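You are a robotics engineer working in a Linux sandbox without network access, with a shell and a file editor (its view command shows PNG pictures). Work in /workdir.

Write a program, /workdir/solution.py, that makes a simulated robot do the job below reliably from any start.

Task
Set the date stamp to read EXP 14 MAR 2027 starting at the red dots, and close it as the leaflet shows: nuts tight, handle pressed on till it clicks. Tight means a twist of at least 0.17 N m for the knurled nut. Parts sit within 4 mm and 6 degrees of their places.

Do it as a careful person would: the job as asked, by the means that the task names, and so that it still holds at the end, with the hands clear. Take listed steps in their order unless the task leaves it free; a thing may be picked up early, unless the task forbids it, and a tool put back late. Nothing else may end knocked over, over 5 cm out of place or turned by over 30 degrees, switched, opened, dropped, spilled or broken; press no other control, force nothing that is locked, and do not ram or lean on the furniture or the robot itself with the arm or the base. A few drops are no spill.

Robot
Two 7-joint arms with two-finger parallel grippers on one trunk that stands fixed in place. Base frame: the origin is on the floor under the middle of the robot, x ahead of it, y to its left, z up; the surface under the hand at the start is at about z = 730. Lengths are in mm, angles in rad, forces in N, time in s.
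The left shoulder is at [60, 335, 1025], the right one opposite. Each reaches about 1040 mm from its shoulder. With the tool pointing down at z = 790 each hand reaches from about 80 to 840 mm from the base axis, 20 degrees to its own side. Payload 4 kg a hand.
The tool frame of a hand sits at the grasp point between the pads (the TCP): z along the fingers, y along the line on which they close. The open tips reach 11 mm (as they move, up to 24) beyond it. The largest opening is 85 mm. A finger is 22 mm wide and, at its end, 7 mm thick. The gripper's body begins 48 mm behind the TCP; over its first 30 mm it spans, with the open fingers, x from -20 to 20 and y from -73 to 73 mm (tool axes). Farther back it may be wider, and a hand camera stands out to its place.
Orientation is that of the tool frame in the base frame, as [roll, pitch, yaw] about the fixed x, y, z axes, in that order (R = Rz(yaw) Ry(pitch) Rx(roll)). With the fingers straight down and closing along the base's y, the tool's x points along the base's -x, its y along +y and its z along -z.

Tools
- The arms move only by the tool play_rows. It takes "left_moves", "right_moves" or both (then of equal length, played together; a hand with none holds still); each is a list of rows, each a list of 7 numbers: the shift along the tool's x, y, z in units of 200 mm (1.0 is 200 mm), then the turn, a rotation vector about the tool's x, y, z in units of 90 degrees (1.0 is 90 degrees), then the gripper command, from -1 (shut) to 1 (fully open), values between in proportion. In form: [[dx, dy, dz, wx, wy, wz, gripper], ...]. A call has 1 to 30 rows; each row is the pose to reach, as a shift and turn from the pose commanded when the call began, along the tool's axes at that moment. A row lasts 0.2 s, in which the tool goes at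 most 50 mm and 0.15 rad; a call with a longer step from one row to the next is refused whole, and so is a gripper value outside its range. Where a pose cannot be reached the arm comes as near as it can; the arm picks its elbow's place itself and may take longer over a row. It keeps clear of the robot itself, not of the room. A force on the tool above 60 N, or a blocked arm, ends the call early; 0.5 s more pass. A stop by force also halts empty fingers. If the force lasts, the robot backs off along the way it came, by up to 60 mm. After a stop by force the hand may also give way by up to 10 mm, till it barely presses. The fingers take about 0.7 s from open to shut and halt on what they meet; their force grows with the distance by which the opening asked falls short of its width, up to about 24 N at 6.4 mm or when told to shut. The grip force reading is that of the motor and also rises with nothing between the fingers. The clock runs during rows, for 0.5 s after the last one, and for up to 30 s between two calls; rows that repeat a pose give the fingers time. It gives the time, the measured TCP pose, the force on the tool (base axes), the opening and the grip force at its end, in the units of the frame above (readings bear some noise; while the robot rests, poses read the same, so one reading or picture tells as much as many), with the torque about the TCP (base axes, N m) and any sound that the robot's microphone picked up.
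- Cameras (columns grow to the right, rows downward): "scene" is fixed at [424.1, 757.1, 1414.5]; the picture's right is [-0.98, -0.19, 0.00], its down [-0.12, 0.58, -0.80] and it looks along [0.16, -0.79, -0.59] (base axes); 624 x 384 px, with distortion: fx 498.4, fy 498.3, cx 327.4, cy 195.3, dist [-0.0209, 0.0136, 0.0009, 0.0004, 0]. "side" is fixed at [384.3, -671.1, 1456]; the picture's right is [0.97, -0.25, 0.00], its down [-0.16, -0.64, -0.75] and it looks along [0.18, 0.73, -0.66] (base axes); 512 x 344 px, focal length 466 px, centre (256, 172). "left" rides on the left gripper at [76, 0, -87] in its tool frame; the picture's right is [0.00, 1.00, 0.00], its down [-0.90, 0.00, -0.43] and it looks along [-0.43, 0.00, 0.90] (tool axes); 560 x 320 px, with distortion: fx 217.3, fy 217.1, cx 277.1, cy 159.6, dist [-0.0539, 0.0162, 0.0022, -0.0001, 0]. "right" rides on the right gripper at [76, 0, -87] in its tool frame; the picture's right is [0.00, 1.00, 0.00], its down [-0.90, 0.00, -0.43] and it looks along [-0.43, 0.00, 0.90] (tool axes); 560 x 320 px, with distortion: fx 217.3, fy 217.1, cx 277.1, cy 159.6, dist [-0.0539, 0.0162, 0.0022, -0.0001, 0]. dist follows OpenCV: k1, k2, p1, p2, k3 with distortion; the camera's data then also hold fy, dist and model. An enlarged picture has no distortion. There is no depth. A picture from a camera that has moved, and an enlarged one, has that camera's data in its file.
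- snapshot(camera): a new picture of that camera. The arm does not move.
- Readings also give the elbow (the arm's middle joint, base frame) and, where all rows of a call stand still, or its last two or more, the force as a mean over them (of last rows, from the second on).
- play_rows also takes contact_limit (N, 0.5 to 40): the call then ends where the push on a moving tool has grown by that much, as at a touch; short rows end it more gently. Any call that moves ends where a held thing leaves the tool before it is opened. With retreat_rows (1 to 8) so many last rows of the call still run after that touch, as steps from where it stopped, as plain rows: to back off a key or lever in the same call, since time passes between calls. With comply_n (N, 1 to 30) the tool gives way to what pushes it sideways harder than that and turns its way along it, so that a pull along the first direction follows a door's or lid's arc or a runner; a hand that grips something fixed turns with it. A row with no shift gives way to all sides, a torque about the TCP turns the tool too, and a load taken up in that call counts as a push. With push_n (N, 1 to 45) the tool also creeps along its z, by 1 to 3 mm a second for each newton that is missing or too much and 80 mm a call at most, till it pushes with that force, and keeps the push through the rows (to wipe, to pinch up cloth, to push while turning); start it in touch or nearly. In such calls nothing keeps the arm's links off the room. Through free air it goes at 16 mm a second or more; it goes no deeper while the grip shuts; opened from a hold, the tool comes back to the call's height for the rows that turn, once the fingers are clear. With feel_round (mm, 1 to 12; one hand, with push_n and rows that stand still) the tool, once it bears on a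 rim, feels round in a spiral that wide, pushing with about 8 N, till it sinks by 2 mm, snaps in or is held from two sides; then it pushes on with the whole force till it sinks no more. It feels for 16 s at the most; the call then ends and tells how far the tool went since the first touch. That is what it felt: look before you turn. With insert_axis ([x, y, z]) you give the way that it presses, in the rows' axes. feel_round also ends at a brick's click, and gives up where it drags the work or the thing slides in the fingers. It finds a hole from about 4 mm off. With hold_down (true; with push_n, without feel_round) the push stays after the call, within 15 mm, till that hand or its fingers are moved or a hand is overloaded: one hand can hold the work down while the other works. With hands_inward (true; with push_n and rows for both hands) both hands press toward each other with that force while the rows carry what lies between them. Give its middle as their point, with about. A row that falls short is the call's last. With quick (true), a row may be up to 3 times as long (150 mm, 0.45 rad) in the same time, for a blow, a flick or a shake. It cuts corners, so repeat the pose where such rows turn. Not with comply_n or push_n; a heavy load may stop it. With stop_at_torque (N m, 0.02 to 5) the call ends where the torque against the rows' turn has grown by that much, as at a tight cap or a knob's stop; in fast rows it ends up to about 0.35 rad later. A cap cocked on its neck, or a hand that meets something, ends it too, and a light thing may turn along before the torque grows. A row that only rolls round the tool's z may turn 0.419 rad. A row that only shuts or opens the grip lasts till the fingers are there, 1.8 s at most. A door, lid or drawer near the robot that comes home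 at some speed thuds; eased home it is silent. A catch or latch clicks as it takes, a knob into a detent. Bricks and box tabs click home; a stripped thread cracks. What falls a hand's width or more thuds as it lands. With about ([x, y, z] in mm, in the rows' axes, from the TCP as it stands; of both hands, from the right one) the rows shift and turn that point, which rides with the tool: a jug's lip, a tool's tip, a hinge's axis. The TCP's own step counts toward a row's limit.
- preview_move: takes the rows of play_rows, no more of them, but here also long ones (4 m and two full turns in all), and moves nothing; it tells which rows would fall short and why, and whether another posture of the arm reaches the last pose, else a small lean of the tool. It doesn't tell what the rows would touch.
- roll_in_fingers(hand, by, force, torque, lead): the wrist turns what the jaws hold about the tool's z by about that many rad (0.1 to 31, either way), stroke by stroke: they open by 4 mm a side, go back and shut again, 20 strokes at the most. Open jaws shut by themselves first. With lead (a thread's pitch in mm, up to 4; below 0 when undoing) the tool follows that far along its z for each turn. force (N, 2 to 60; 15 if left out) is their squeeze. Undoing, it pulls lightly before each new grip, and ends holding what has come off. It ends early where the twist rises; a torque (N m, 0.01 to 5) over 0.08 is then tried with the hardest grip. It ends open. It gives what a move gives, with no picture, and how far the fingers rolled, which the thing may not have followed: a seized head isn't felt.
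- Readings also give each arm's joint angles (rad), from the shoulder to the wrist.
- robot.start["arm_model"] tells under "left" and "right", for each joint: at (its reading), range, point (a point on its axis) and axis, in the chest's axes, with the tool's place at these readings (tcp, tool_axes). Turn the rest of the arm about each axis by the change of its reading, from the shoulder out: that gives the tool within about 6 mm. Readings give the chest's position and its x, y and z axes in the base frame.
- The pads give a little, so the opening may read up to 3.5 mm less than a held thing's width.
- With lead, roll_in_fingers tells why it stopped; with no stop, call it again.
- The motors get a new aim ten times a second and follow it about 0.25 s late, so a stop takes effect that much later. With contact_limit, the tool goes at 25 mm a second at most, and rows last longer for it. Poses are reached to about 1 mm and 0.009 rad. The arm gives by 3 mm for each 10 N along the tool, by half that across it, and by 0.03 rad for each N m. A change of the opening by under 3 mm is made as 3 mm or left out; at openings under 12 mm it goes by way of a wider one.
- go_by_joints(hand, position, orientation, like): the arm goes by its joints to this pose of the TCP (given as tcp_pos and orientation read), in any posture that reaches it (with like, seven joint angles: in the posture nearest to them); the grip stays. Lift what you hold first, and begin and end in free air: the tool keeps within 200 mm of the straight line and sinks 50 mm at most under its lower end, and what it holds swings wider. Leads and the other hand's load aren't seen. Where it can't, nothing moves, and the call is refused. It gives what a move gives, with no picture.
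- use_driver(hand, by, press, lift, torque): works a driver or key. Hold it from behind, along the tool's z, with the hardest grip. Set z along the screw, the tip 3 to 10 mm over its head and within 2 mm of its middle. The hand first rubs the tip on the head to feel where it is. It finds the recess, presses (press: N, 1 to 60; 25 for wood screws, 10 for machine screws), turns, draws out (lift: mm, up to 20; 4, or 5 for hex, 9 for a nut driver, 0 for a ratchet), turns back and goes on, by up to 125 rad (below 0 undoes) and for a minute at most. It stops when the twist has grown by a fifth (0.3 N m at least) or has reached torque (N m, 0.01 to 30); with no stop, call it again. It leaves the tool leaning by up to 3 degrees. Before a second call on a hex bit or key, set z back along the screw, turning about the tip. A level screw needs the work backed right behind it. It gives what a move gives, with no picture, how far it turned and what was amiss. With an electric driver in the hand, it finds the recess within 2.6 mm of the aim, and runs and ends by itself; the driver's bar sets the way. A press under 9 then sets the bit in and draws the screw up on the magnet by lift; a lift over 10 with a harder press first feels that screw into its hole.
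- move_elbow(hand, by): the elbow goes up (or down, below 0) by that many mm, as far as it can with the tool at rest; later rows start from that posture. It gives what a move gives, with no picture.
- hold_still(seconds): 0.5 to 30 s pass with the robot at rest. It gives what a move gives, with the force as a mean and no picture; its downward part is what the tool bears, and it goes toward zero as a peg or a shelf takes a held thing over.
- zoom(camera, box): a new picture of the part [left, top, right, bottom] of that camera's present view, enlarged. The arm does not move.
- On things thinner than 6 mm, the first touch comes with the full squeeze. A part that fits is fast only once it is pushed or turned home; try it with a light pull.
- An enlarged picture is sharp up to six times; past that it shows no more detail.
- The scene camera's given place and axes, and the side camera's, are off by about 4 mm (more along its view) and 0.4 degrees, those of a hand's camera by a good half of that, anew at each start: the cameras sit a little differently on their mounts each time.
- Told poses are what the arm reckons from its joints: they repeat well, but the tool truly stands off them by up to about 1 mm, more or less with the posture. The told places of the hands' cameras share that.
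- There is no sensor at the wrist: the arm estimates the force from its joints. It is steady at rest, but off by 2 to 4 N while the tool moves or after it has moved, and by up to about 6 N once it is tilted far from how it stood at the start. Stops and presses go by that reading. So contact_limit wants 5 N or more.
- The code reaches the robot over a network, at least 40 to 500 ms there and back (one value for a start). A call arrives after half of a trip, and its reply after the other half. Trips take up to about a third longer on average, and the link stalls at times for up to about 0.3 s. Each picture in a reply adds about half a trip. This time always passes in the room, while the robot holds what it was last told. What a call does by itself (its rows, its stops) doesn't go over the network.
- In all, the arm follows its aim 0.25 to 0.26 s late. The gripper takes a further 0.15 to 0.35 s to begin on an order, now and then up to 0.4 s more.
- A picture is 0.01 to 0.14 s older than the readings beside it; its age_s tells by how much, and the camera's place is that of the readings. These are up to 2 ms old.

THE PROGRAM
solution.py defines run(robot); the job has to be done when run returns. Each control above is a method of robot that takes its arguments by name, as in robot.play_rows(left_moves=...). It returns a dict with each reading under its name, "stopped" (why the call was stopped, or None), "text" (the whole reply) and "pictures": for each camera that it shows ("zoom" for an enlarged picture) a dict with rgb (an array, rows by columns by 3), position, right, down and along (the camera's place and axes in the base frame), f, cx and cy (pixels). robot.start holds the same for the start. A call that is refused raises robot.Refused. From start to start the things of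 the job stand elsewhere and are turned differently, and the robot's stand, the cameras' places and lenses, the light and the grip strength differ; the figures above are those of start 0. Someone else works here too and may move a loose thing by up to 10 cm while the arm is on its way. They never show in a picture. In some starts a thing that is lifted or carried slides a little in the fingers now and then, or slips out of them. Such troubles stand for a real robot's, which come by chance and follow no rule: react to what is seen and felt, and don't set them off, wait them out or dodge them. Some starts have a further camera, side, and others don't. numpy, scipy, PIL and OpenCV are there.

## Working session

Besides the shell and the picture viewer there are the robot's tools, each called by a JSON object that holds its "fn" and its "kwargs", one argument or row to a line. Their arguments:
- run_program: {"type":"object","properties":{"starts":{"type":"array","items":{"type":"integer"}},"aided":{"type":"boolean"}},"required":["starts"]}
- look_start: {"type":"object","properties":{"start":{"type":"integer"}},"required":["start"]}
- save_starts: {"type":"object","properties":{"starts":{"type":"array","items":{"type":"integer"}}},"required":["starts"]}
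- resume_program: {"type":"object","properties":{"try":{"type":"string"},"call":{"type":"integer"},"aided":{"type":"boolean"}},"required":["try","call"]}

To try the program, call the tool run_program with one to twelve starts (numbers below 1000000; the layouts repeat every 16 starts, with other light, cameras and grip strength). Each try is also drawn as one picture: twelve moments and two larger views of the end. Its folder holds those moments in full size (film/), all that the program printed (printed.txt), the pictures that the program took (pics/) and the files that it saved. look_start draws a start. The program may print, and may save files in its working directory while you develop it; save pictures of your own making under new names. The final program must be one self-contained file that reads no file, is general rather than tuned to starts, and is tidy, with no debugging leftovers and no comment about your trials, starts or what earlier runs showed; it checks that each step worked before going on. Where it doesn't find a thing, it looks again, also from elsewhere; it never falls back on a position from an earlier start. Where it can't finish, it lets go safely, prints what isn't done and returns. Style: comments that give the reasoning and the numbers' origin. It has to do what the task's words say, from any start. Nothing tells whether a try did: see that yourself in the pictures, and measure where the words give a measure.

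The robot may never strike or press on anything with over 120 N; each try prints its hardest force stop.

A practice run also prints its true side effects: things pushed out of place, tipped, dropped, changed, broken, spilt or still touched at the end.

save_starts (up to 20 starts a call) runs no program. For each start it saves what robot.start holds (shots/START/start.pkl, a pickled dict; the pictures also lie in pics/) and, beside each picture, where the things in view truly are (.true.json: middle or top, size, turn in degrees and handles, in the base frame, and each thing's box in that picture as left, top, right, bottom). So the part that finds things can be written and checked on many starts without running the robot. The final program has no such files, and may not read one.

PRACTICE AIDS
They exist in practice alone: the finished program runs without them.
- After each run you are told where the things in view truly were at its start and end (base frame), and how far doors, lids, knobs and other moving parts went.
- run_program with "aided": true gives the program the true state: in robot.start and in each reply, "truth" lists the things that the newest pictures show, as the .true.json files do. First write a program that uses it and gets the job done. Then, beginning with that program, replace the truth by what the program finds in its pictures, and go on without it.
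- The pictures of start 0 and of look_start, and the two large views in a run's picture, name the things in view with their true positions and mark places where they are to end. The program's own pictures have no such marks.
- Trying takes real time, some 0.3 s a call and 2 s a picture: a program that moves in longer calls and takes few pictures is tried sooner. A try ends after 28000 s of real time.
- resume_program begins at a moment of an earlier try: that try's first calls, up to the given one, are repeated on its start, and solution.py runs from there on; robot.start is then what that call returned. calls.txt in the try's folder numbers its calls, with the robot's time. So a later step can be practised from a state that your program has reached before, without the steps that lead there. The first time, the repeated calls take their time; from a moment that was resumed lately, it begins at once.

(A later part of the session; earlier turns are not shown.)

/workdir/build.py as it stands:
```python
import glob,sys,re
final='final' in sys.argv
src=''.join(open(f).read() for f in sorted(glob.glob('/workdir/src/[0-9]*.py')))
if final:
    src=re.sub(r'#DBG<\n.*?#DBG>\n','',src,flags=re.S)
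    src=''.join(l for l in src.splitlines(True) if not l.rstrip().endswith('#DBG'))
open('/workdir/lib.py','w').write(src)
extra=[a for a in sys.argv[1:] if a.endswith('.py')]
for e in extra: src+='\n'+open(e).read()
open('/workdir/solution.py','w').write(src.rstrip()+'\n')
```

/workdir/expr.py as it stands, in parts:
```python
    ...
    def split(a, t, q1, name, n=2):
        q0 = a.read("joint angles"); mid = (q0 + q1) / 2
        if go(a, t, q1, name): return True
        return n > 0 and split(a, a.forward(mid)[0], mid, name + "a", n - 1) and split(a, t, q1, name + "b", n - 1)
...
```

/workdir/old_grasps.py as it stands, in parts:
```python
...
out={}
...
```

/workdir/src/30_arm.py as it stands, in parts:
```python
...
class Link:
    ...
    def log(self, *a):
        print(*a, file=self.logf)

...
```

```bash
cd /workdir && cat src/30_arm.py src/70_bench.py; cat ed.py dbg.py expr.py
```

```text
# ---------------------------------------------------------------- the arms

OPEN = 85.0
START_HEIGHT = 730.0             # of the table, by the task
WRIST = 309.4                    # TCP to the point where the wrist's axes meet (from the arm model)
UPPER_ARM, FOREARM = 420.8, 314.4
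REACH = 731.0                    # shoulder to wrist; 4 mm short of the straight arm
LIFT = 50.0                      # takes a part from the board to over the tops of all the others
CAMERA = np.array([75.6, 0, -86.2])   # in the tool frame
CAMERA_TILT = rad(25.5)          # its line of sight leans this much towards the fingers
MOUNT_ERROR = np.array([2, 2, 4, 0.005, 0.005, 0.005])   # how far its told pose is off, by the task


def fingertip(opening):
    """How far the tips reach beyond the TCP: they ride on 57 mm links, 11 mm when open."""
    return min(24.5, np.sqrt(57.2 ** 2 - (opening / 2 - 4.9) ** 2) - 32)


def finger_boxes(opening):
    """Pad, its backing, knuckle and links of the finger on the +y side, as measured in pictures of them."""
    tip, inner = fingertip(opening), opening / 2
    return [((-11, inner, tip - 38), (11, inner + 7.5, tip)),
            ((-7, inner + 7.5, tip - 38), (7, inner + 14.5, tip - 6)),
            ((-15, inner + 2, tip - 55), (15, inner + 30, tip - 40)),
            ((-18, 20, -90), (18, max(62, inner + 30), tip - 65))]


def hand_boxes(opening):
    """The hand in the tool frame: corners of boxes, each with a safety margin. That is small at the pads,
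    which have to come close to things."""
    finger = [(*box, margin) for box, margin in zip(finger_boxes(opening), (1, 1, 4, 7))]
    return [*finger, *(((x0, -y1, z0), (x1, -y0, z1), margin) for (x0, y0, z0), (x1, y1, z1), margin in finger),
            ((-18, -24, -80), (18, 24, -50), 4),            # palm
            ((-55, -19, -120), (-35, 19, -83), 7),          # box opposite the camera
            ((68, -21, -115), (99, 21, -84), 7),            # camera
            ((40, -45, -162), (78, 45, -143), 10)]          # housing on the wrist


@lru_cache(maxsize=None)
def hand_balls(opening):
    """The outline of hand and wrist in the tool frame. The larger the margin, the fewer balls it takes."""
    return np.vstack([*(balls(shell(low, high, 5 + 2.6 * margin), margin) for low, high, margin in hand_boxes(opening)),
                      balls([(0, 0, z) for z in (-115, -145, -180, -215)], 47),
                      balls([(0, 0, z) for z in (-260, -WRIST)], 68)])


class Arm:
    """One arm: its kinematics, its last readings and the plain moves."""

    def __init__(self, link, name):
        self.link, self.name = link, name
        self.side = 1 if name == "left" else -1
        start = link.robot.start
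        model = start["arm_model"][name]
        chest = pose(np.array(start["chest axes"]).T, start["chest position"])
        self.zero, self.limits = np.array(model["at"]), np.array(model["range"])
        self.points = carry(chest, model["point"])
        self.axes = unit(np.array(model["axis"]) @ chest[:3, :3].T)
        self.tool = chest @ pose(Rotation.from_matrix(np.array(model["tool_axes"]).T).as_matrix(), model["tcp"])
        self.shoulder = np.r_[self.points[0, 0], self.points[1, 1:]]
        self.lens = {key: start["pictures"][name][key] for key in ("f", "cx", "cy", "rgb")}
        self.start = self.now
        self.order = self.now        # the pose last commanded, from which rows count
        self.opening = OPEN          # the opening last commanded
        self.mount = np.eye(4)       # the camera's true pose in its told pose
        self.held = None             # the Thing in the fingers, its pose in the tool frame
        self.grasp = None            # the Grasp it was taken in
        self.aloft = self.now[2, 3]  # the height at which it last was in free air
        self.barred = []             # poses not to be tried again

    def read(self, what):
        return np.array(self.link.last[f"{self.name}_{what}"], float)

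    @property
    def now(self):
        return pose(Rotation.from_euler("xyz", self.read("orientation")).as_matrix(), self.read("tcp_pos"))

    @property
    def width(self):
        return float(self.read("width"))

    def forward(self, joints):
        """The tool's pose and each joint's point and axis at these joint angles."""
        t, points, axes = np.eye(4), [], []
        for point, axis, angle in zip(self.points, self.axes, joints - self.zero):
            points.append(carry(t, point))
            axes.append(t[:3, :3] @ axis)
            step = turn(axis, angle)
            step[:3, 3] = point - step[:3, :3] @ point
            t = t @ step
        return t @ self.tool, np.array(points), np.array(axes)

    def stretch(self, t):
        return np.linalg.norm(carry(t, (0, 0, -WRIST)) - self.shoulder)

    def posture(self, t, reach=REACH):
        """Joint angles that reach t with the elbow up and room left in every joint, or None."""
        stretch = self.stretch(t)
        if not 300 < stretch < reach or any(gap(t, other) < 25 and np.linalg.norm(six(inv(t) @ other)[3:]) < 0.4
                                            for other in self.barred):
            return None
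        way = carry(t, (0, 0, -WRIST)) - self.shoulder
        bend = np.arccos(min(0.995, (stretch ** 2 - UPPER_ARM ** 2 - FOREARM ** 2) / (2 * UPPER_ARM * FOREARM)))
        lift = (np.arctan2(np.hypot(*way[:2]), way[2])
                - np.arctan2(FOREARM * np.sin(bend), UPPER_ARM + FOREARM * np.cos(bend)))
        free = [0, 1, 3, 4, 5, 6]
        for swivel in (-0.3, 0.35, -0.95):     # swinging the elbow shifts the last joint's dead zone
            q = np.array([-self.side * np.arctan2(way[1], way[0]), lift, swivel, bend, 0, np.pi - lift - bend, 0])
            tool, _, axes = self.forward(q)
            left = inv(tool) @ t
            q[6] = np.arctan2(left[1, 0] - left[0, 1], left[0, 0] + left[1, 1]) * np.sign(axes[6] @ tool[:3, 2])
            for _ in range(25):
                tool, points, axes = self.forward(q)
                # 300 mm per rad weighs turns like shifts
                miss = np.r_[at(t) - at(tool), 300 * cv2.Rodrigues(t[:3, :3] @ tool[:3, :3].T)[0].ravel()]
                if np.linalg.norm(miss) < 0.5:
                    q = wrap(q)
                    room = np.minimum(q - self.limits[:, 0], self.limits[:, 1] - q)
                    # a nearly straight wrist (sixth joint) would swing round in small moves
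                    if (room > (0.1, 0.1, 0.1, 0.02, 0.5, 0.1, 0.2)).all() and q[5] > 0.3:
                        return q
                    break
                slope = np.vstack([np.cross(axes, at(tool) - points).T, 300 * axes.T])[:, free]
                step = np.linalg.solve(slope.T @ slope + 25 * np.eye(6), slope.T @ miss)
                q[free] += step * min(1, 0.5 / np.abs(step).max())
        return None

    def outline(self, joints, opening, loaded=True):
        """Balls round hand, load and forearm at these joint angles."""
        tool, points, _ = self.forward(joints)
        load = [moved(self.held.pose, self.held.kind.balls)] if self.held and loaded else []
        hand = moved(tool, np.vstack([hand_balls(round(opening)), *load]))
        return np.vstack([hand, balls(np.linspace(points[3], points[5], 6), 60)])

    def play(self, poses, **options):
        """Play one row for each of these poses (base frame); returns the reply."""
        rows = [six(inv(self.order) @ t) / (200, 200, 200, np.pi / 2, np.pi / 2, np.pi / 2) for t in poses]
        rows = [[*map(float, row), 2 * self.opening / OPEN - 1] for row in rows]
        reply = self.link.call("play_rows", **{self.name + "_moves": rows}, **options)
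        # after a stop, a push or a row that fell short the arm is not where the rows said
        lost = reply["stopped"] or "push_n" in options or gap(self.now, poses[-1]) > 12
        self.order = self.now if lost else poses[-1]
        self.check_hold()
        return reply

    def roll(self, angle, torque, lead):
        """Turn what is between the fingers stroke by stroke. Returns how far they turned and why they stopped."""
        reply = self.link.call("roll_in_fingers", hand=self.name, by=float(angle), torque=torque, lead=lead)
        self.order, self.opening = self.now, self.width
        return float(reply["fingers rolled"]), reply["stopped"] or ""

    @property
    def holding(self):
        # the pads give by up to 3.5 mm
        return self.held is not None and self.width > self.grasp.width - 4

    def check_hold(self):
        if self.held and not self.holding:
            raise Missed(f"the {self.held.kind.name} left the fingers")

    def line(self, goal, step=20.0, rest=0, **options):
        """Go straight to goal by step mm a row, then stay for rest rows."""
        way = six(inv(self.order) @ goal)
        count = int(np.clip(np.ceil(max(np.linalg.norm(way[:3]) / step, np.linalg.norm(way[3:]) / 0.1)), 1, 30 - rest))
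        return self.play([self.order @ nudge(way * (k + 1) / count) for k in range(count)] + [goal] * rest, **options)

    def steer(self, goal, step=20.0, **options):
        """Like line, but making up for what the last move missed by. Friction keeps the tool up to
        1.5 mm off its order, and steadily so while it moves one way."""
        return self.line(goal @ inv(self.now) @ self.order, step, **options)

    def slide(self, way, step=20.0, **options):
        return self.line(shift(*way) @ self.order, step, **options)

    def set_fingers(self, opening):
        """Open or shut; a row that does nothing else lasts till the fingers are there."""
        if opening != self.opening:
            self.opening = opening
            self.play([self.order] * 2)
        return self.width

    def swing(self, goal, joints, halvings=2):
        """Go to a pose by the joints. With a load the robot refuses some wide swings, but takes their halves."""
        try:
            reply = self.link.call("go_by_joints", hand=self.name, position=at(goal).tolist(), like=joints.tolist(),
                                   orientation=Rotation.from_matrix(goal[:3, :3]).as_euler("xyz").tolist())
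        except self.link.robot.Refused:
            if not halvings:
                raise
            middle = (self.read("joint angles") + joints) / 2
            self.swing(self.forward(middle)[0], middle, halvings - 1)
            return self.swing(goal, joints, halvings - 1)
        self.order, self.aloft = self.now if reply["stopped"] else goal, self.now[2, 3]
        self.check_hold()
        if reply["stopped"]:
            raise Missed(f"the {self.name} arm was stopped on its way")

    def camera(self, tool=None):
        """The camera's pose (picture's right, its down, line of sight) with the tool at this pose."""
        tool = self.now if tool is None else tool
        return tool @ shift(*CAMERA) @ turn(Y, -CAMERA_TILT) @ turn(Z, np.pi / 2) @ self.mount

    def picture(self, point, span):
        """An enlarged picture round a point, at least span mm high there if the lens allows."""
        lens = self.lens
        height, width = lens["rgb"].shape[:2]
        x, y, depth = carry(inv(self.camera()), point)
        half = np.array([width, height]) / 2 / np.clip(height * depth / (lens["f"] * span), 1, 6)
        centre = np.clip((lens["cx"] + lens["f"] * x / depth, lens["cy"] + lens["f"] * y / depth),
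                         half, (width, height) - half)
        box = np.rint(np.r_[centre - half, centre + half]).astype(int).tolist()
        data = self.link.robot.zoom(camera=self.name, box=box)["pictures"]["zoom"]
        self.link.keep(self, data)  #DBG
        return Picture(data, self)


class Link:
    """The robot, its latest readings and what its microphone has heard."""

    def __init__(self, robot):
        self.robot, self.last = robot, robot.start
        self.sounds = []
        self.calls, self.pics, self.logf = 0, 0, open("log.txt", "w", buffering=1)  #DBG

    def call(self, control, **arguments):
        self.last = getattr(self.robot, control)(**arguments)
        self.sounds += re.findall(r"heard: (.*)", self.last["text"])
        self.note(control, arguments)  #DBG
        return self.last
#DBG<

    def note(self, control, a):
        self.calls += 1
        r = self.last
        h = a.get("hand") or ("left" if "left_moves" in a else "right")
        o = {k: v for k, v in a.items() if k not in ("left_moves", "right_moves", "hand", "position", "like", "orientation")}
        extra = [l for l in r["text"].split("\n") if not l.startswith(("left_", "right_", "chest", "clock", "left joints", "right joints"))]
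        self.log(f"  [{self.calls}] {r['clock']} {control} {h} {o or ''} p{r[h + '_tcp_pos']} F{r[h + '_contact_force']} T{r[h + '_torque']} w{r[h + '_width']} g{r[h + '_grip_force']}", r["stopped"] or "", *extra)

    def log(self, *a):
        print(*a, file=self.logf)

    def keep(self, arm, data):
        import pickle
        self.calls += 1
        self.pics += 1
        d = dict(data)
        d["rgb"] = cv2.imencode(".png", data["rgb"])[1]
        pickle.dump(dict(data=d, hand=arm.name, tool=arm.now, mount=arm.mount, opening=float(arm.read("width")), truth=self.last.get("truth"), held=arm.held and (arm.held.kind.name, arm.held.pose)), open(f"p{self.calls:04d}.pkl", "wb"))
        self.log(f"  [{self.calls}] picture {arm.name} f{data['f']}")
#DBG>




# ---------------------------------------------------------------- moving about and looking

MARGIN = 2.5                     # kept from loose things, whose places are known to about 2 mm


class Bench:
    """The two arms and what is known of the work: the frame, the loose things and those fitted."""

    def __init__(self, robot):
        self.link = Link(robot)
        self.arms = [Arm(self.link, "left"), Arm(self.link, "right")]
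        self.active = None            # one arm works at a time while the other waits in its parking place
        self.frame = None
        self.things, self.fitted = [], []
        self.margin = MARGIN

    def by_turn(self):
        """The arms, the one that is at work first."""
        return sorted(self.arms, key=lambda arm: arm is not self.active)

    def unbar(self):
        for arm in self.arms:
            arm.barred = []

    def room(self):
        """What the whole arm has to keep clear of."""
        if self.frame is not None:
            return [Box(self.frame, (-1500, WALL, -800), (1500, WALL + 200, 1200)), leaflet(self.frame, 6),
                    Box(np.eye(4), (-200, -450, 0), (140, 450, 1080))]                 # the robot's own trunk
        # nothing is seen yet: stay above the leaflet's height, and go out no farther than to park or turn round
        left, right = (max(540, abs(arm.start[1, 3]) + 170) for arm in self.arms)
        return [Box(np.eye(4), *corners) for corners in (((150, -900, 0), (1500, 900, START_HEIGHT + 280)),
                                                         ((-500, left, 0), (1500, 1500, 2000)),
                                                         ((-500, -1500, 0), (1500, -right, 2000)))]

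    def obstacles(self, but=()):
        """What the fingers have to keep clear of, the table first."""
        return [Box(self.frame, (-700, -500, -200), (700, 600, TABLE + 1.5)),
                Box(self.frame, (*BOARD_SIZE[0], TABLE), (*BOARD_SIZE[1], BOARD + 1.5)),
                *stamp_frame(self.frame, 1.5), *self.room(),
                *(box for thing in self.fitted for box in thing.boxes()),
                *(box for thing in self.things if thing not in but for box in thing.boxes(self.margin))]

    def skyline(self):
        """What to stay above on the way: the height of a standing block anywhere, and all that is taller."""
        if self.frame is None:
            return self.room()
        top = self.frame[2, 3] + BOARD + 38
        return [Box(np.eye(4), (100, -900, 0), (1500, 900, top)), *self.room(),
                *(box for box in stamp_frame(self.frame, 5)[1:3]),
                *(box for thing in self.things + self.fitted for box in thing.boxes(4)
                  if carry(box.pose, shell(-box.half, box.half, 1e3))[:, 2].max() > top)]

    def parking(self, arm):
        return shift(370, arm.side * 400, START_HEIGHT + 440) @ aimed(180 + arm.side * 10, 0)

    def park(self, arm):
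        self.travel(arm, self.parking(arm))
        self.active = None

    def travel(self, arm, goal):
        """Go to a pose in free air by the joints, over higher poses where the direct way is not clear."""
        if self.active not in (None, arm):
            self.park(self.active)
        self.active = arm
        boxes, start = self.skyline(), arm.read("joint angles")

        def above(t, by):
            """Higher, and nearer to the shoulder as far as the reach wants it."""
            inward = unit((arm.shoulder - at(t)) * (1, 1, 0))
            return next((higher for back in range(0, 200, 20)
                         if arm.stretch(higher := shift(*back * inward + by * Z) @ t) < REACH - 10), t)

        def room(joints):
            return clearance(arm.outline(joints, arm.width), boxes)

        def clear(a, b):
            least = min(0, room(a) - 1, room(b) - 1)      # the ends have been checked against the things themselves
            return all(room(joints) >= least for joints in np.linspace(a, b, int(np.abs(b - a).max() / 0.06) + 2))

        up, over = above(arm.now, 50), above(goal, 50)
        high, high_over = above(arm.now, 150), above(goal, 150)
        routes = [[], [up], [over], [up, over], [high, high_over]]
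        if not arm.held:          # a load stays low and over the table
            routes.append([up, high, self.parking(arm), high_over, over])
        for route in routes:
            postures = [arm.posture(t) for t in route + [goal]]
            if any(joints is None for joints in postures) or any(room(joints) < 0 for joints in postures[:-1]):
                continue
            if all(map(clear, [start] + postures, postures)):
                try:
                    for t, joints in zip(route + [goal], postures):
                        arm.swing(t, joints)
                    return
                except self.link.robot.Refused as refusal:
                    self.link.log("refused", refusal)  #DBG
                    start = arm.read("joint angles")
        arm.barred.append(goal)
        raise Blocked(f"the {arm.name} arm found no clear way")

    def go_look(self, point, distance, arm=None, yaw=0, tilt=15):
        """Bring a camera to this distance from a point, as nearly as can be with the given tilt and yaw
        (from facing away from the shoulder); at tilt 15 it looks straight down. Returns the arm."""
        views = []
        for other, turned, tilted, farther in product([arm] if arm else self.arms, range(-150, 180, 30),
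                                                      range(-5, 60, 10), (0, 60)):
            away = np.degrees(np.arctan2(*(point - other.shoulder)[1::-1]))
            axes = aimed(30 * round(away / 30) + 180 + turned, tilted)
            sight = carry(axes, (-np.sin(rad(15)), 0, np.cos(rad(15))))      # the middle of the view above the fingers
            t = shift(*point - (distance + farther) * sight - carry(axes, CAMERA)) @ axes
            cost = abs(tilted - tilt) + abs(turned - yaw) / 6 + farther / 4 + 14 * (self.active not in (None, other))
            views.append((cost + other.stretch(t) / 1000, other, t))
        for _, other, t in sorted(views, key=lambda view: view[0]):
            joints = other.posture(t, REACH - 10)
            if joints is not None and clearance(other.outline(joints, other.width), self.skyline()) > 5:
                try:
                    self.travel(other, t)
                    return other
                except Blocked:
                    continue
        raise Trouble("a place on the board cannot be looked at")

    def find_frame(self):
        """Find the frame, then learn from several views of it how each hand's camera really sits."""
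        for arm in self.arms:
            arm.slide((0, 0, START_HEIGHT + 420 - arm.now[2, 3]), 40)
        for arm in self.arms:
            self.park(arm)
        for x, y in ((640, 0), (640, 220), (640, -220), (450, 0)):
            point = np.array([x, y, START_HEIGHT + 30])
            picture = self.go_look(point, 460, tilt=25).picture(point, 430)
            self.frame = find_frame(picture, point[2])
            if self.frame is not None:
                break
        else:
            raise Trouble("the stamp's frame was not found")
        views, heights = {arm: [] for arm in self.by_turn()}, []
        for arm, pictures in views.items():
            # opposite turns tell the camera's offset from the frame's place, opposite tilts tell the heights
            for distance, yaw, tilt in ((200, -90, 45), (290, -30, 15), (170, 30, 15), (200, 90, 45)):
                self.go_look(at(self.frame), distance, arm, yaw, tilt)
                pictures += [arm.picture(carry(self.frame, (x, 0, 10)), span) for x, span in ((0, 170), (-85, 85), (85, 85))]
            self.frame, share = fit_edges(pictures, FRAME_EDGES, self.frame, (5, 5, 8, 0, 0, 0.05),
                                          (6, 5, 3, 2, 1, 1, 0.7), calibrate=arm)
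            self.link.log("frame", arm.name, at(self.frame).round(2), np.degrees(heading(self.frame)).round(2), share, (six(arm.mount) * (1, 1, 1, 1e3, 1e3, 1e3)).round(2))  #DBG
            if share < 0.5:
                raise Trouble(f"the frame does not look as it should to the {arm.name} camera")
            heights.append(self.frame[2, 3])
        # the height is the least certain figure, so both cameras are made to agree on the mean
        self.frame = level(self.frame, np.mean(heights))
        for arm, pictures in views.items():
            fit_edges(pictures, FRAME_EDGES, self.frame, (2, 2, 0, 0, 0, 0.01), (2.5, 1.5, 1, 0.7), calibrate=arm)

    def take_stock(self, pictures):
        """Bring the list of loose things up to date with these pictures."""
        found = find_things(pictures, self.frame, self.fitted)

        def gone(old):
            votes, area = sum(np.ravel(picture.overlap(old.kind.matt(old.pose), old.pose[None], picture.votes)) for picture in pictures)
            # near the board's edge the height may have been mistaken, so only the place on the table counts
            return (any(gap(level(old.pose, 0), level(new.pose, 0)) < 13 for new in found)
                    or showing(pictures, old.kind, old.pose) and votes < -0.3 * area)

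        self.things = [old for old in self.things if not gone(old)] + found
        self.link.log("stock", *[f"{t.kind.name}{at(t.pose).round().astype(int).tolist()}/{np.degrees(lean(t.pose)):.0f}:{t.match:.2f}" for t in found])  #DBG
        return found

    def survey(self, places):
        """Look down on each of these places (x, y in the frame's axes) that is not yet well seen."""
        pictures = []
        for place in places:
            point = carry(self.frame, (*place, 0))
            patch = point + shell((-75, -75, 0), (75, 75, 0), 75)
            if not pictures or not np.any([picture.shows(patch) for picture in pictures], 0).all():
                pictures.append(self.go_look(point, 340).picture(point, 230))
        self.take_stock(pictures)

    def survey_board(self, offset=0):
        rows = [[(x + offset, y + offset / 2) for y in (-150, -25, 100)] for x in (-270, -135, 0, 135, 270)]
        places = [place for k, row in enumerate(rows) for place in row[::(-1) ** k]]
        self.survey(places if gap(self.frame @ shift(-100), self.arms[self.active is self.arms[1]].now)
                    < gap(self.frame @ shift(100), self.arms[self.active is self.arms[1]].now) else places[::-1])
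def sub(f,*pairs):
    f='/workdir/src/'+[n for n in __import__('os').listdir('/workdir/src') if n.startswith(f)][0]
    s=open(f).read()
    for a,b in zip(pairs[::2],pairs[1::2]):
        assert s.count(a)==1,(f,a,s.count(a)); s=s.replace(a,b)
    open(f,'w').write(s)
def cut(f,a,b,new):
    """replace from the start of a up to the start of b (None = end)"""
    f='/workdir/src/'+[n for n in __import__('os').listdir('/workdir/src') if n.startswith(f)][0]
    s=open(f).read(); assert s.count(a)==1,(f,a,s.count(a)); i=s.index(a); j=len(s) if b is None else s.index(b,i+1)
    open(f,'w').write(s[:i]+new+s[j:])
import ds,lib,cv2,numpy as np
from lib import *
from mont import mont
np.set_printoptions(suppress=True,precision=2,linewidth=170)
def P(r,n): return ds.pic(ds.load(f'/workdir/runs/{r}/p{n:04d}.pkl'))
def show(p,edges,t,reach=1.5,hiders=(),crop=None,up=3):
    pts,found,across=p.match(edges,t,reach,hiders); im=cv2.resize(p.raw[...,::-1],None,fx=up,fy=up,interpolation=cv2.INTER_CUBIC)
    px=p.pixels(carry(t,pts))
    for a,b in zip(px,found):
        cv2.circle(im,tuple(np.rint((a+.5)*up-.5).astype(int).tolist()),1,(255,255,0),-1); cv2.circle(im,tuple(np.rint((b+.5)*up-.5).astype(int).tolist()),1,(0,0,255),-1)
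    if crop:
        c=(p.pixels(at(t))*up).astype(int); h=int(crop*p.scale(at(t))*up); im=cv2.copyMakeBorder(im,h,h,h,h,0)[c[1]:c[1]+2*h,c[0]:c[0]+2*h]; im=cv2.resize(im,(400,400),interpolation=cv2.INTER_AREA)
    return im
def resid(p,edges,t,reach=1.5,hiders=()):
    """mean offset, in mm in the part's own axes, of found edge per straight edge"""
    pts,found,across=p.match(edges,t,reach,hiders); m=((p.pixels(carry(t,pts))-found)*across).sum(1)
    return pts,m
import fake,glob
def job(run,k=None):
    n=int(run.split('start')[1])%16
    f=sorted(glob.glob(f'/workdir/runs/{run}/ck*.pkl'))[-1] if k is None else f'/workdir/runs/{run}/ck{k:02d}.pkl'
    j,done=restore(fake.FR(n),f); return j,done
def view(items,cols=2,sc=1.0):
    ims=[]
    for it in items:
        if isinstance(it,tuple): im=P(*it).raw[...,::-1].copy(); cv2.putText(im,f'{it[0][-7:]}:{it[1]}',(3,16),0,0.5,(0,255,255),1)
        else: im=it
        ims.append(im)
    mont(ims,'/workdir/v/a.png',cols,sc)
def crop(p,point,mm=45,px=200,im=None):
    im=p.raw[...,::-1] if im is None else im
    c=p.pixels(np.array(point,float)).astype(int); h=int(mm*p.scale(np.array(point,float)))
    return cv2.resize(cv2.copyMakeBorder(np.ascontiguousarray(im),h,h,h,h,0)[c[1]:c[1]+2*h,c[0]:c[0]+2*h],(px,px),interpolation=cv2.INTER_CUBIC)
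def run(robot):
    job = Job(robot); L = job.link.log
    job.look_round()
    l, r = job.arms
    def go(a, t, q=None, name=""):
        q = a.posture(t) if q is None else q
        try:
            a.swing(t, q); L("ok", name, q.round(1), round(np.degrees(lean(a.now @ a.held.pose)))); return True
        except robot.Refused as e:
            L("refused", name, q.round(1)); return False
    def split(a, t, q1, name, n=2):
        q0 = a.read("joint angles"); mid = (q0 + q1) / 2
        if go(a, t, q1, name): return True
        return n > 0 and split(a, a.forward(mid)[0], mid, name + "a", n - 1) and split(a, t, q1, name + "b", n - 1)
    thing = job.inspect(job.choose(BLOCKS["1"]))
    way = next(job.ways_to_take(thing, [h for h in job.holds(thing.kind, thing.pose) if h[0] is r]))
    job.pick(thing, *way)
    home = shift(560, -50, 950) @ aimed(180, 0)
    job.travel(r, home)
    for h, tilt in ((150, -55), (-60, -55), (-90, -55), (-150, -55), (-60, 55), (0, 55), (100, 0), (140, 0)):
        t = shift(535, 144, 950) @ aimed(h - 180, tilt)
        if r.posture(t) is not None:
            split(r, t, r.posture(t), f"{h}/{tilt}")
            split(r, home, r.posture(home), "home")
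    for a, b in ((120, -120), (100, -100), (80, -80), (140, -140)):
        for h in (a, b):
            t = shift(560, -50, 950) @ aimed(h - 180 + 30, 0)
            if r.posture(t) is not None:
                split(r, t, r.posture(t), f"roll{h}")
```

```bash
cd /workdir && cat src/40_picture.py; cat old_grasps.py t11.py
```

```text
# ---------------------------------------------------------------- pictures

def ramp(value, low, high):
    """-1 at low, 1 at high, straight in between."""
    return np.clip(2 * (value - low) / (high - low) - 1, -1, 1)


class Picture:
    """An enlarged (so undistorted) picture from a hand's camera."""

    def __init__(self, data, arm):
        self.arm, self.tool, self.opening = arm, arm.now, arm.width
        self.told = pose(Rotation.from_matrix(np.array([data["right"], data["down"], data["along"]]).T).as_matrix(),
                         data["position"])
        self.f, self.centre = data["f"], np.array([data["cx"], data["cy"]])
        self.rgb = cv2.GaussianBlur(data["rgb"].astype(np.float32), (0, 0), 0.9)
        self.size = np.array(self.rgb.shape[1::-1])

    @property
    def camera(self):
        return self.told @ self.arm.mount

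    def pixels(self, points):
        seen = carry(inv(self.camera), points)
        return self.centre + self.f * seen[..., :2] / np.maximum(seen[..., 2:], 1)

    def point(self, pixels, z):
        """Where the rays through these pixels meet the height z."""
        rays = np.insert((pixels - self.centre) / self.f, 2, 1, axis=-1) @ self.camera[:3, :3].T
        return at(self.camera) + rays * (z - self.camera[2, 3]) / np.minimum(rays[..., 2:], -1e-3)

    def scale(self, point):
        """Pixels per mm at a point."""
        return self.f / carry(inv(self.camera), point)[..., 2]

    def inside(self, points, margin=3):
        pixels = self.pixels(points)
        return ((pixels > margin) & (pixels < self.size - margin)).all(-1)

    def shows(self, points, margin=3):
        """Which points lie in the picture and above the fingers, which rise from its lower edge."""
        x, _, z = np.moveaxis(carry(inv(self.tool), points) - CAMERA, -1, 0)
        return self.inside(points, margin) & (-x < 0.53 * z)      # the tips' corners stand at 0.58

    @staticmethod
    def sample(image, pixels):
        flat = pixels.reshape(-1, pixels.shape[-2], 2).astype(np.float32)
        values = cv2.remap(image, flat[..., 0], flat[..., 1], cv2.INTER_LINEAR, borderMode=cv2.BORDER_CONSTANT)
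        return values.reshape(pixels.shape[:-1] + image.shape[2:])

    @cached_property
    def tones(self):
        """Redness, blueness and brightness as logarithms against the green mat, which takes out the
        camera's colour cast and exposure. The mat is the greenest large area."""
        r, g, b = np.moveaxis(np.log(self.rgb + 4), -1, 0)
        tones = np.dstack([r - g, b - g, g])
        lit = tones[::4, ::4][g[::4, ::4] > np.log(30)]
        other = lit[:, :2].max(1)
        mat = np.median(lit[other <= np.percentile(other, 8)], 0)
        for _ in range(4):
            mat = np.median(lit[np.abs(lit - mat)[:, :2].sum(1) < 0.12], 0)
        return tones - mat

    def hidden(self, points, boxes):
        """Which points have one of these boxes in the 45 mm between them and the camera."""
        sight = points[:, None] + unit(at(self.camera) - points)[:, None] * np.arange(3, 46, 3)[:, None]
        return np.any([(box.distance(sight) < 1).any(1) for box in boxes] + [np.zeros(len(points), bool)], 0)

    def match(self, edges, t, reach, hiders):
        """For the edge points in view (rows of place and direction), the strongest colour step across
        each, within reach mm. Returns the points, the pixels found and the way across in mm per pixel."""
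        points = carry(t, edges[:, :3])
        keep = self.inside(points, 6) & ~self.hidden(points, hiders)
        keep[keep] = self.free[tuple(self.pixels(points[keep]).astype(int).T[::-1])]
        if not keep.any():
            return np.zeros((0, 3)), np.zeros((0, 2)), np.zeros((0, 2))
        edges, scale, pixels = edges[keep], self.scale(points[keep]), self.pixels(points[keep])
        along = unit(self.pixels(carry(t, edges[:, :3] + 0.1 * edges[:, 3:])) - pixels)
        across = along[:, ::-1] * (1, -1)
        far = np.ceil(max(2, reach * scale.mean())) + 1
        steps = np.arange(-far, far + 0.1, 0.5)
        lines = pixels[:, None] + steps[:, None] * across[:, None]
        colours = sum(self.sample(self.rgb, lines + k * along[:, None]) for k in (-1.5, 0, 1.5))
        rise = np.linalg.norm(colours[:, 2:] - colours[:, :-2], axis=2)
        peak = np.clip(rise.argmax(1), 1, len(steps) - 4)
        before, top, after = (rise[np.arange(len(peak)), peak + k] for k in (-1, 0, 1))
        between = np.clip((before - after) / np.minimum(2 * (before - 2 * top + after), -1e-6), -1, 1)
        return edges[:, :3], pixels + (steps[peak + 1] + between / 2)[:, None] * across, across / scale[:, None]

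    @cached_property
    def votes(self):
        """For each colour, how well each pixel fits it, from -1 to 1. The ramps lie between the clusters
        of (redness, blueness): mat (0, 0), greys (0.26, 0.1), wood (0.41, -0.3), brass (0.47, -0.8),
        red (1.4, -0.05) and the mat through the plate (0.03, 0.055)."""
        red, blue, light = np.moveaxis(self.tones, -1, 0)
        least = np.minimum.reduce
        grey = least([ramp(red, 0.08, 0.2), ramp(red, 0.5, 0.38), ramp(blue, -0.12, 0)])
        white = ramp(self.rgb.min(2), 170, 200)           # so bright that the camera cuts off its colour
        glare = least([ramp(light, 0.45, 0.65), ramp(blue, 0, -0.2)])
        glass = ramp(cv2.GaussianBlur(blue, (0, 0), 1), 0.005, 0.05)
        return self.free * np.array([
            least([ramp(red, 0.2, 0.08), -white]),
            least([ramp(blue, -0.05, -0.2), ramp(blue, -0.7, -0.5), ramp(red, 0.15, 0.3), ramp(red, 0.8, 0.6)]),
            least([np.maximum.reduce([ramp(blue, -0.35, -0.6), glare, np.minimum(white, 0)]), ramp(red, 0.85, 0.65)]),
            least([ramp(red, 0.5, 0.85), ramp(blue + 0.2 * red, -0.06, 0.04)]),       # not orange
            least([grey, ramp(light, 0.05, -0.2)]),
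            np.maximum(grey, white), glass], np.float32)

    def outline(self, boxes, margin=0.0):
        """The pixels that these boxes cover."""
        mask = np.zeros(self.size[::-1], np.uint8)
        for box in boxes:
            corners = carry(box.pose, shell(-box.half - margin, box.half + margin, 40))
            corners = corners[carry(inv(self.camera), corners)[:, 2] > 10]       # those in front of the lens
            if len(corners) > 2:
                cv2.fillConvexPoly(mask, cv2.convexHull(np.rint(self.pixels(corners)).astype(np.int32)), 1)
        return mask > 0

    @cached_property
    def free(self):
        """The pixels that the hand's own fingers leave free."""
        return ~self.outline([Box(self.tool @ side, *box, margin) for side in (np.eye(4), turn(Z, np.pi))
                              for box, margin in zip(finger_boxes(self.opening), (0.5, 1.5, 4, 4))])

    def overlap(self, skin, poses, votes):
        """For each pose of a skin, the sum of the votes over the pixels it covers, and their number."""
        local = inv(self.camera) @ poses
        turned = local[:, :3, :3].transpose(0, 2, 1)
        points = skin[:, :3] @ turned + local[:, None, :3, 3]
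        area = np.maximum(0, -((skin[:, 3:6] @ turned) * points).sum(-1)) * self.f ** 2 / points[..., 2] ** 3
        pixels = self.centre + self.f * points[..., :2] / points[..., 2:]
        area *= ((pixels > 0) & (pixels < self.size - 1)).all(-1)
        pixels[..., 1] += skin[:, 6] * self.size[1]        # the colours' maps are read as one tall picture
        return (area * self.sample(votes.reshape(-1, self.size[0]), pixels)).sum(1), area.sum(1)

    def brightness(self, point):
        """The picture in grey, as soft at this point as the label sheets are (0.5 mm)."""
        return cv2.GaussianBlur(self.rgb.mean(2), (0, 0), np.sqrt(max(0.1, (0.5 * self.scale(point)) ** 2 - 1.5)))
import pickle,time
from lib import *
out={}
for n,k in KINDS.items():
    t0=time.time(); out[n]=[(six(g.pose).round(2).tolist(),g.width,g.fits) for g in grasps(k)]; print(n,len(out[n]),sum(g[2] for g in out[n]),round(time.time()-t0,1))
import sys; pickle.dump(out,open(sys.argv[1],'wb'))
# offline planning test on truth
import lib,fake,json,sys,time,numpy as np
from lib import *
NAMES={'expiry':'EXP','figure one':'1','figure four':'4','march':'MAR','figure two':'2','figure zero':'0','figure seven':'7','figure five':'5','figure three':'3','may':'MAY'}
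FR={n:v for ns,v in (((0,2,10,15),(695,25,-90)),((1,6,9,14),(695,75,-90)),((3,4,11),(575,45,0)),((5,7,8),(695,-25,-90)),((12,),(625,-5,0)),((13,),(695,-125,-90))) for n in ns}
def setup(n):
    j=Job(fake.FR(n)); T={}
    for cam in ('scene','side','left','right'):
        for t in json.load(open(f'shots/{n}/pics/000_{cam}.true.json'))['things']: T[(t['name'],tuple(t['centre']))]=t
    for t in T.values():
        P=shift(*t['centre'])@turn(Z,rad(t.get('yaw',0))); nm=t['name']
        if nm=='stamp frame': j.frame=level(P,760)
        elif 'type block' in nm:
            k=[v for k,v in NAMES.items() if nm.startswith(k)][0]
            if t['tilt']<5: j.things.append(Thing(BLOCKS[k],raised(P,0.5)))
            else: j.things.append(Thing(TIPPED[0],P@turn(X,rad(t['tilt']))))
        elif 'wedge' in nm: j.things.append(Thing(WEDGE,P))
        elif 'nut' in nm: j.things.append(Thing(NUT,raised(P,0.5)))
        elif 'plate' in nm: j.things.append(Thing(PLATE,level(P,747)))
        elif 'handle' in nm: j.things.append(Thing(HANDLE,shift(*t['centre'][:2],742)@turn(Z,rad(t['yaw']))@HANDLE.rests[1]))
    j.frame=shift(*FR[n%16][:2],760)@turn(Z,rad(FR[n%16][2]))
    return j
if __name__=='__main__':
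  for n in map(int,sys.argv[1:]):
    j=setup(n); out=[]; t0=time.time()
    steps=list(j.steps())
    if len(steps)<10: steps+=[(PLATE,(0,0,19.5),None),(NUT,(-94,0,29),None),(NUT,(94,0,29),None),(HANDLE,(0,0,57),None)]
    for kind,place,_ in steps:
        goal=j.frame@shift(*place); j.survey_board=lambda *a:None
        try:
            th=j.choose(kind)
            fitting=[(a,g) for a,g in j.holds(kind,goal) if g.fits and j.fit_for(a,kind,g,goal)]
            s=''
            for it in range(4):
                way,leave=j.plan(th,fitting if th.kind is kind else None)
                s+=f"{way[0].name[0]}{np.degrees(tool_lean(way[2])):.0f}"+(f"/{(way[3]-way[1].width)/2:g}" if way[3]-way[1].width<16 else '')
                if not leave: break
                leave=next(j.ways_to_take(th,[way[:2]],next(leave)))[2:]
                s+=f'>{np.degrees(tool_lean(leave[0])):.0f},'; th.pose=leave[0]@inv(way[1].pose); j.active=way[0]
                if lean(th.pose)<0.2: th.kind=kind
            j.active=way[0]
            out.append(f"{kind.name[:3]}:{s}"+('' if fitting else '!NOFIT'))
            j.things.remove(th)
        except Trouble as e: out.append(f'{kind.name}:[{e}]')
        j.fitted.append(Thing(kind,goal))
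    print(n,*out,f'{time.time()-t0:.0f}s',flush=True)
```

```bash
cd /workdir && python3 build.py && python3 old_grasps.py /tmp/g_old.pkl | tr '\n' ';' ; echo; cat > /tmp/s.py <<'E'
import glob,re
for f in sorted(glob.glob('/workdir/runs/02[05]*/log.txt')):
    cur=None; out=[]
    for l in open(f):
        if l.startswith('pick '): cur=l.split()[1]
        if cur=='plate' and l.startswith('held'): out.append(re.sub(r'array|np.float64|\s+',' ',l[5:]).strip().split()[-1].strip('()') if 'None' not in l else 'None')
    print(f.split('/')[-2][-2:],*out,end=' | ')
E
python3 /tmp/s.py; grep -h "^rolled" runs/02[05]*/log.txt | cut -d' ' -f6- | cut -c1-45 | sort | uniq -c
```

```text
0 2740 232 2.4;1 2740 232 2.3;2 2740 232 2.3;3 2740 232 2.4;4 2740 232 2.4;5 2740 232 2.4;7 2740 232 2.4;EXP 3116 252 3.8;MAR 3116 252 3.8;MAY 3116 252 3.8;t14 2740 232 2.4;t28 3116 252 3.7;wedge 1012 116 0.9;nut 360 12 0.2;handle 1119 19 1.5;plate 95 14 0.2;
20 0.67 | 23 0.57 | 30 0.68 | 33 0.56 | 34 0.61 | 37 0.57 | 40 0.61 | 41 | 42 0.72 | 43 0.77 | 44 0.7 | 45 0.65 | 48 0.66 | 49 | 50 0.74 | 51 0.73 | 52 0.73 | 53 None 0.5 0.69 | 56 0.62 | 57 0.69 | 58 0.75 | 60 0.63 | 61 0.67 | 62 |     129 
      1 it turns too hard, or the strokes slip, at ab
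     10 jaws are shut, and hold nothing
     72 the twist at the wrist rose to the torque ask
```

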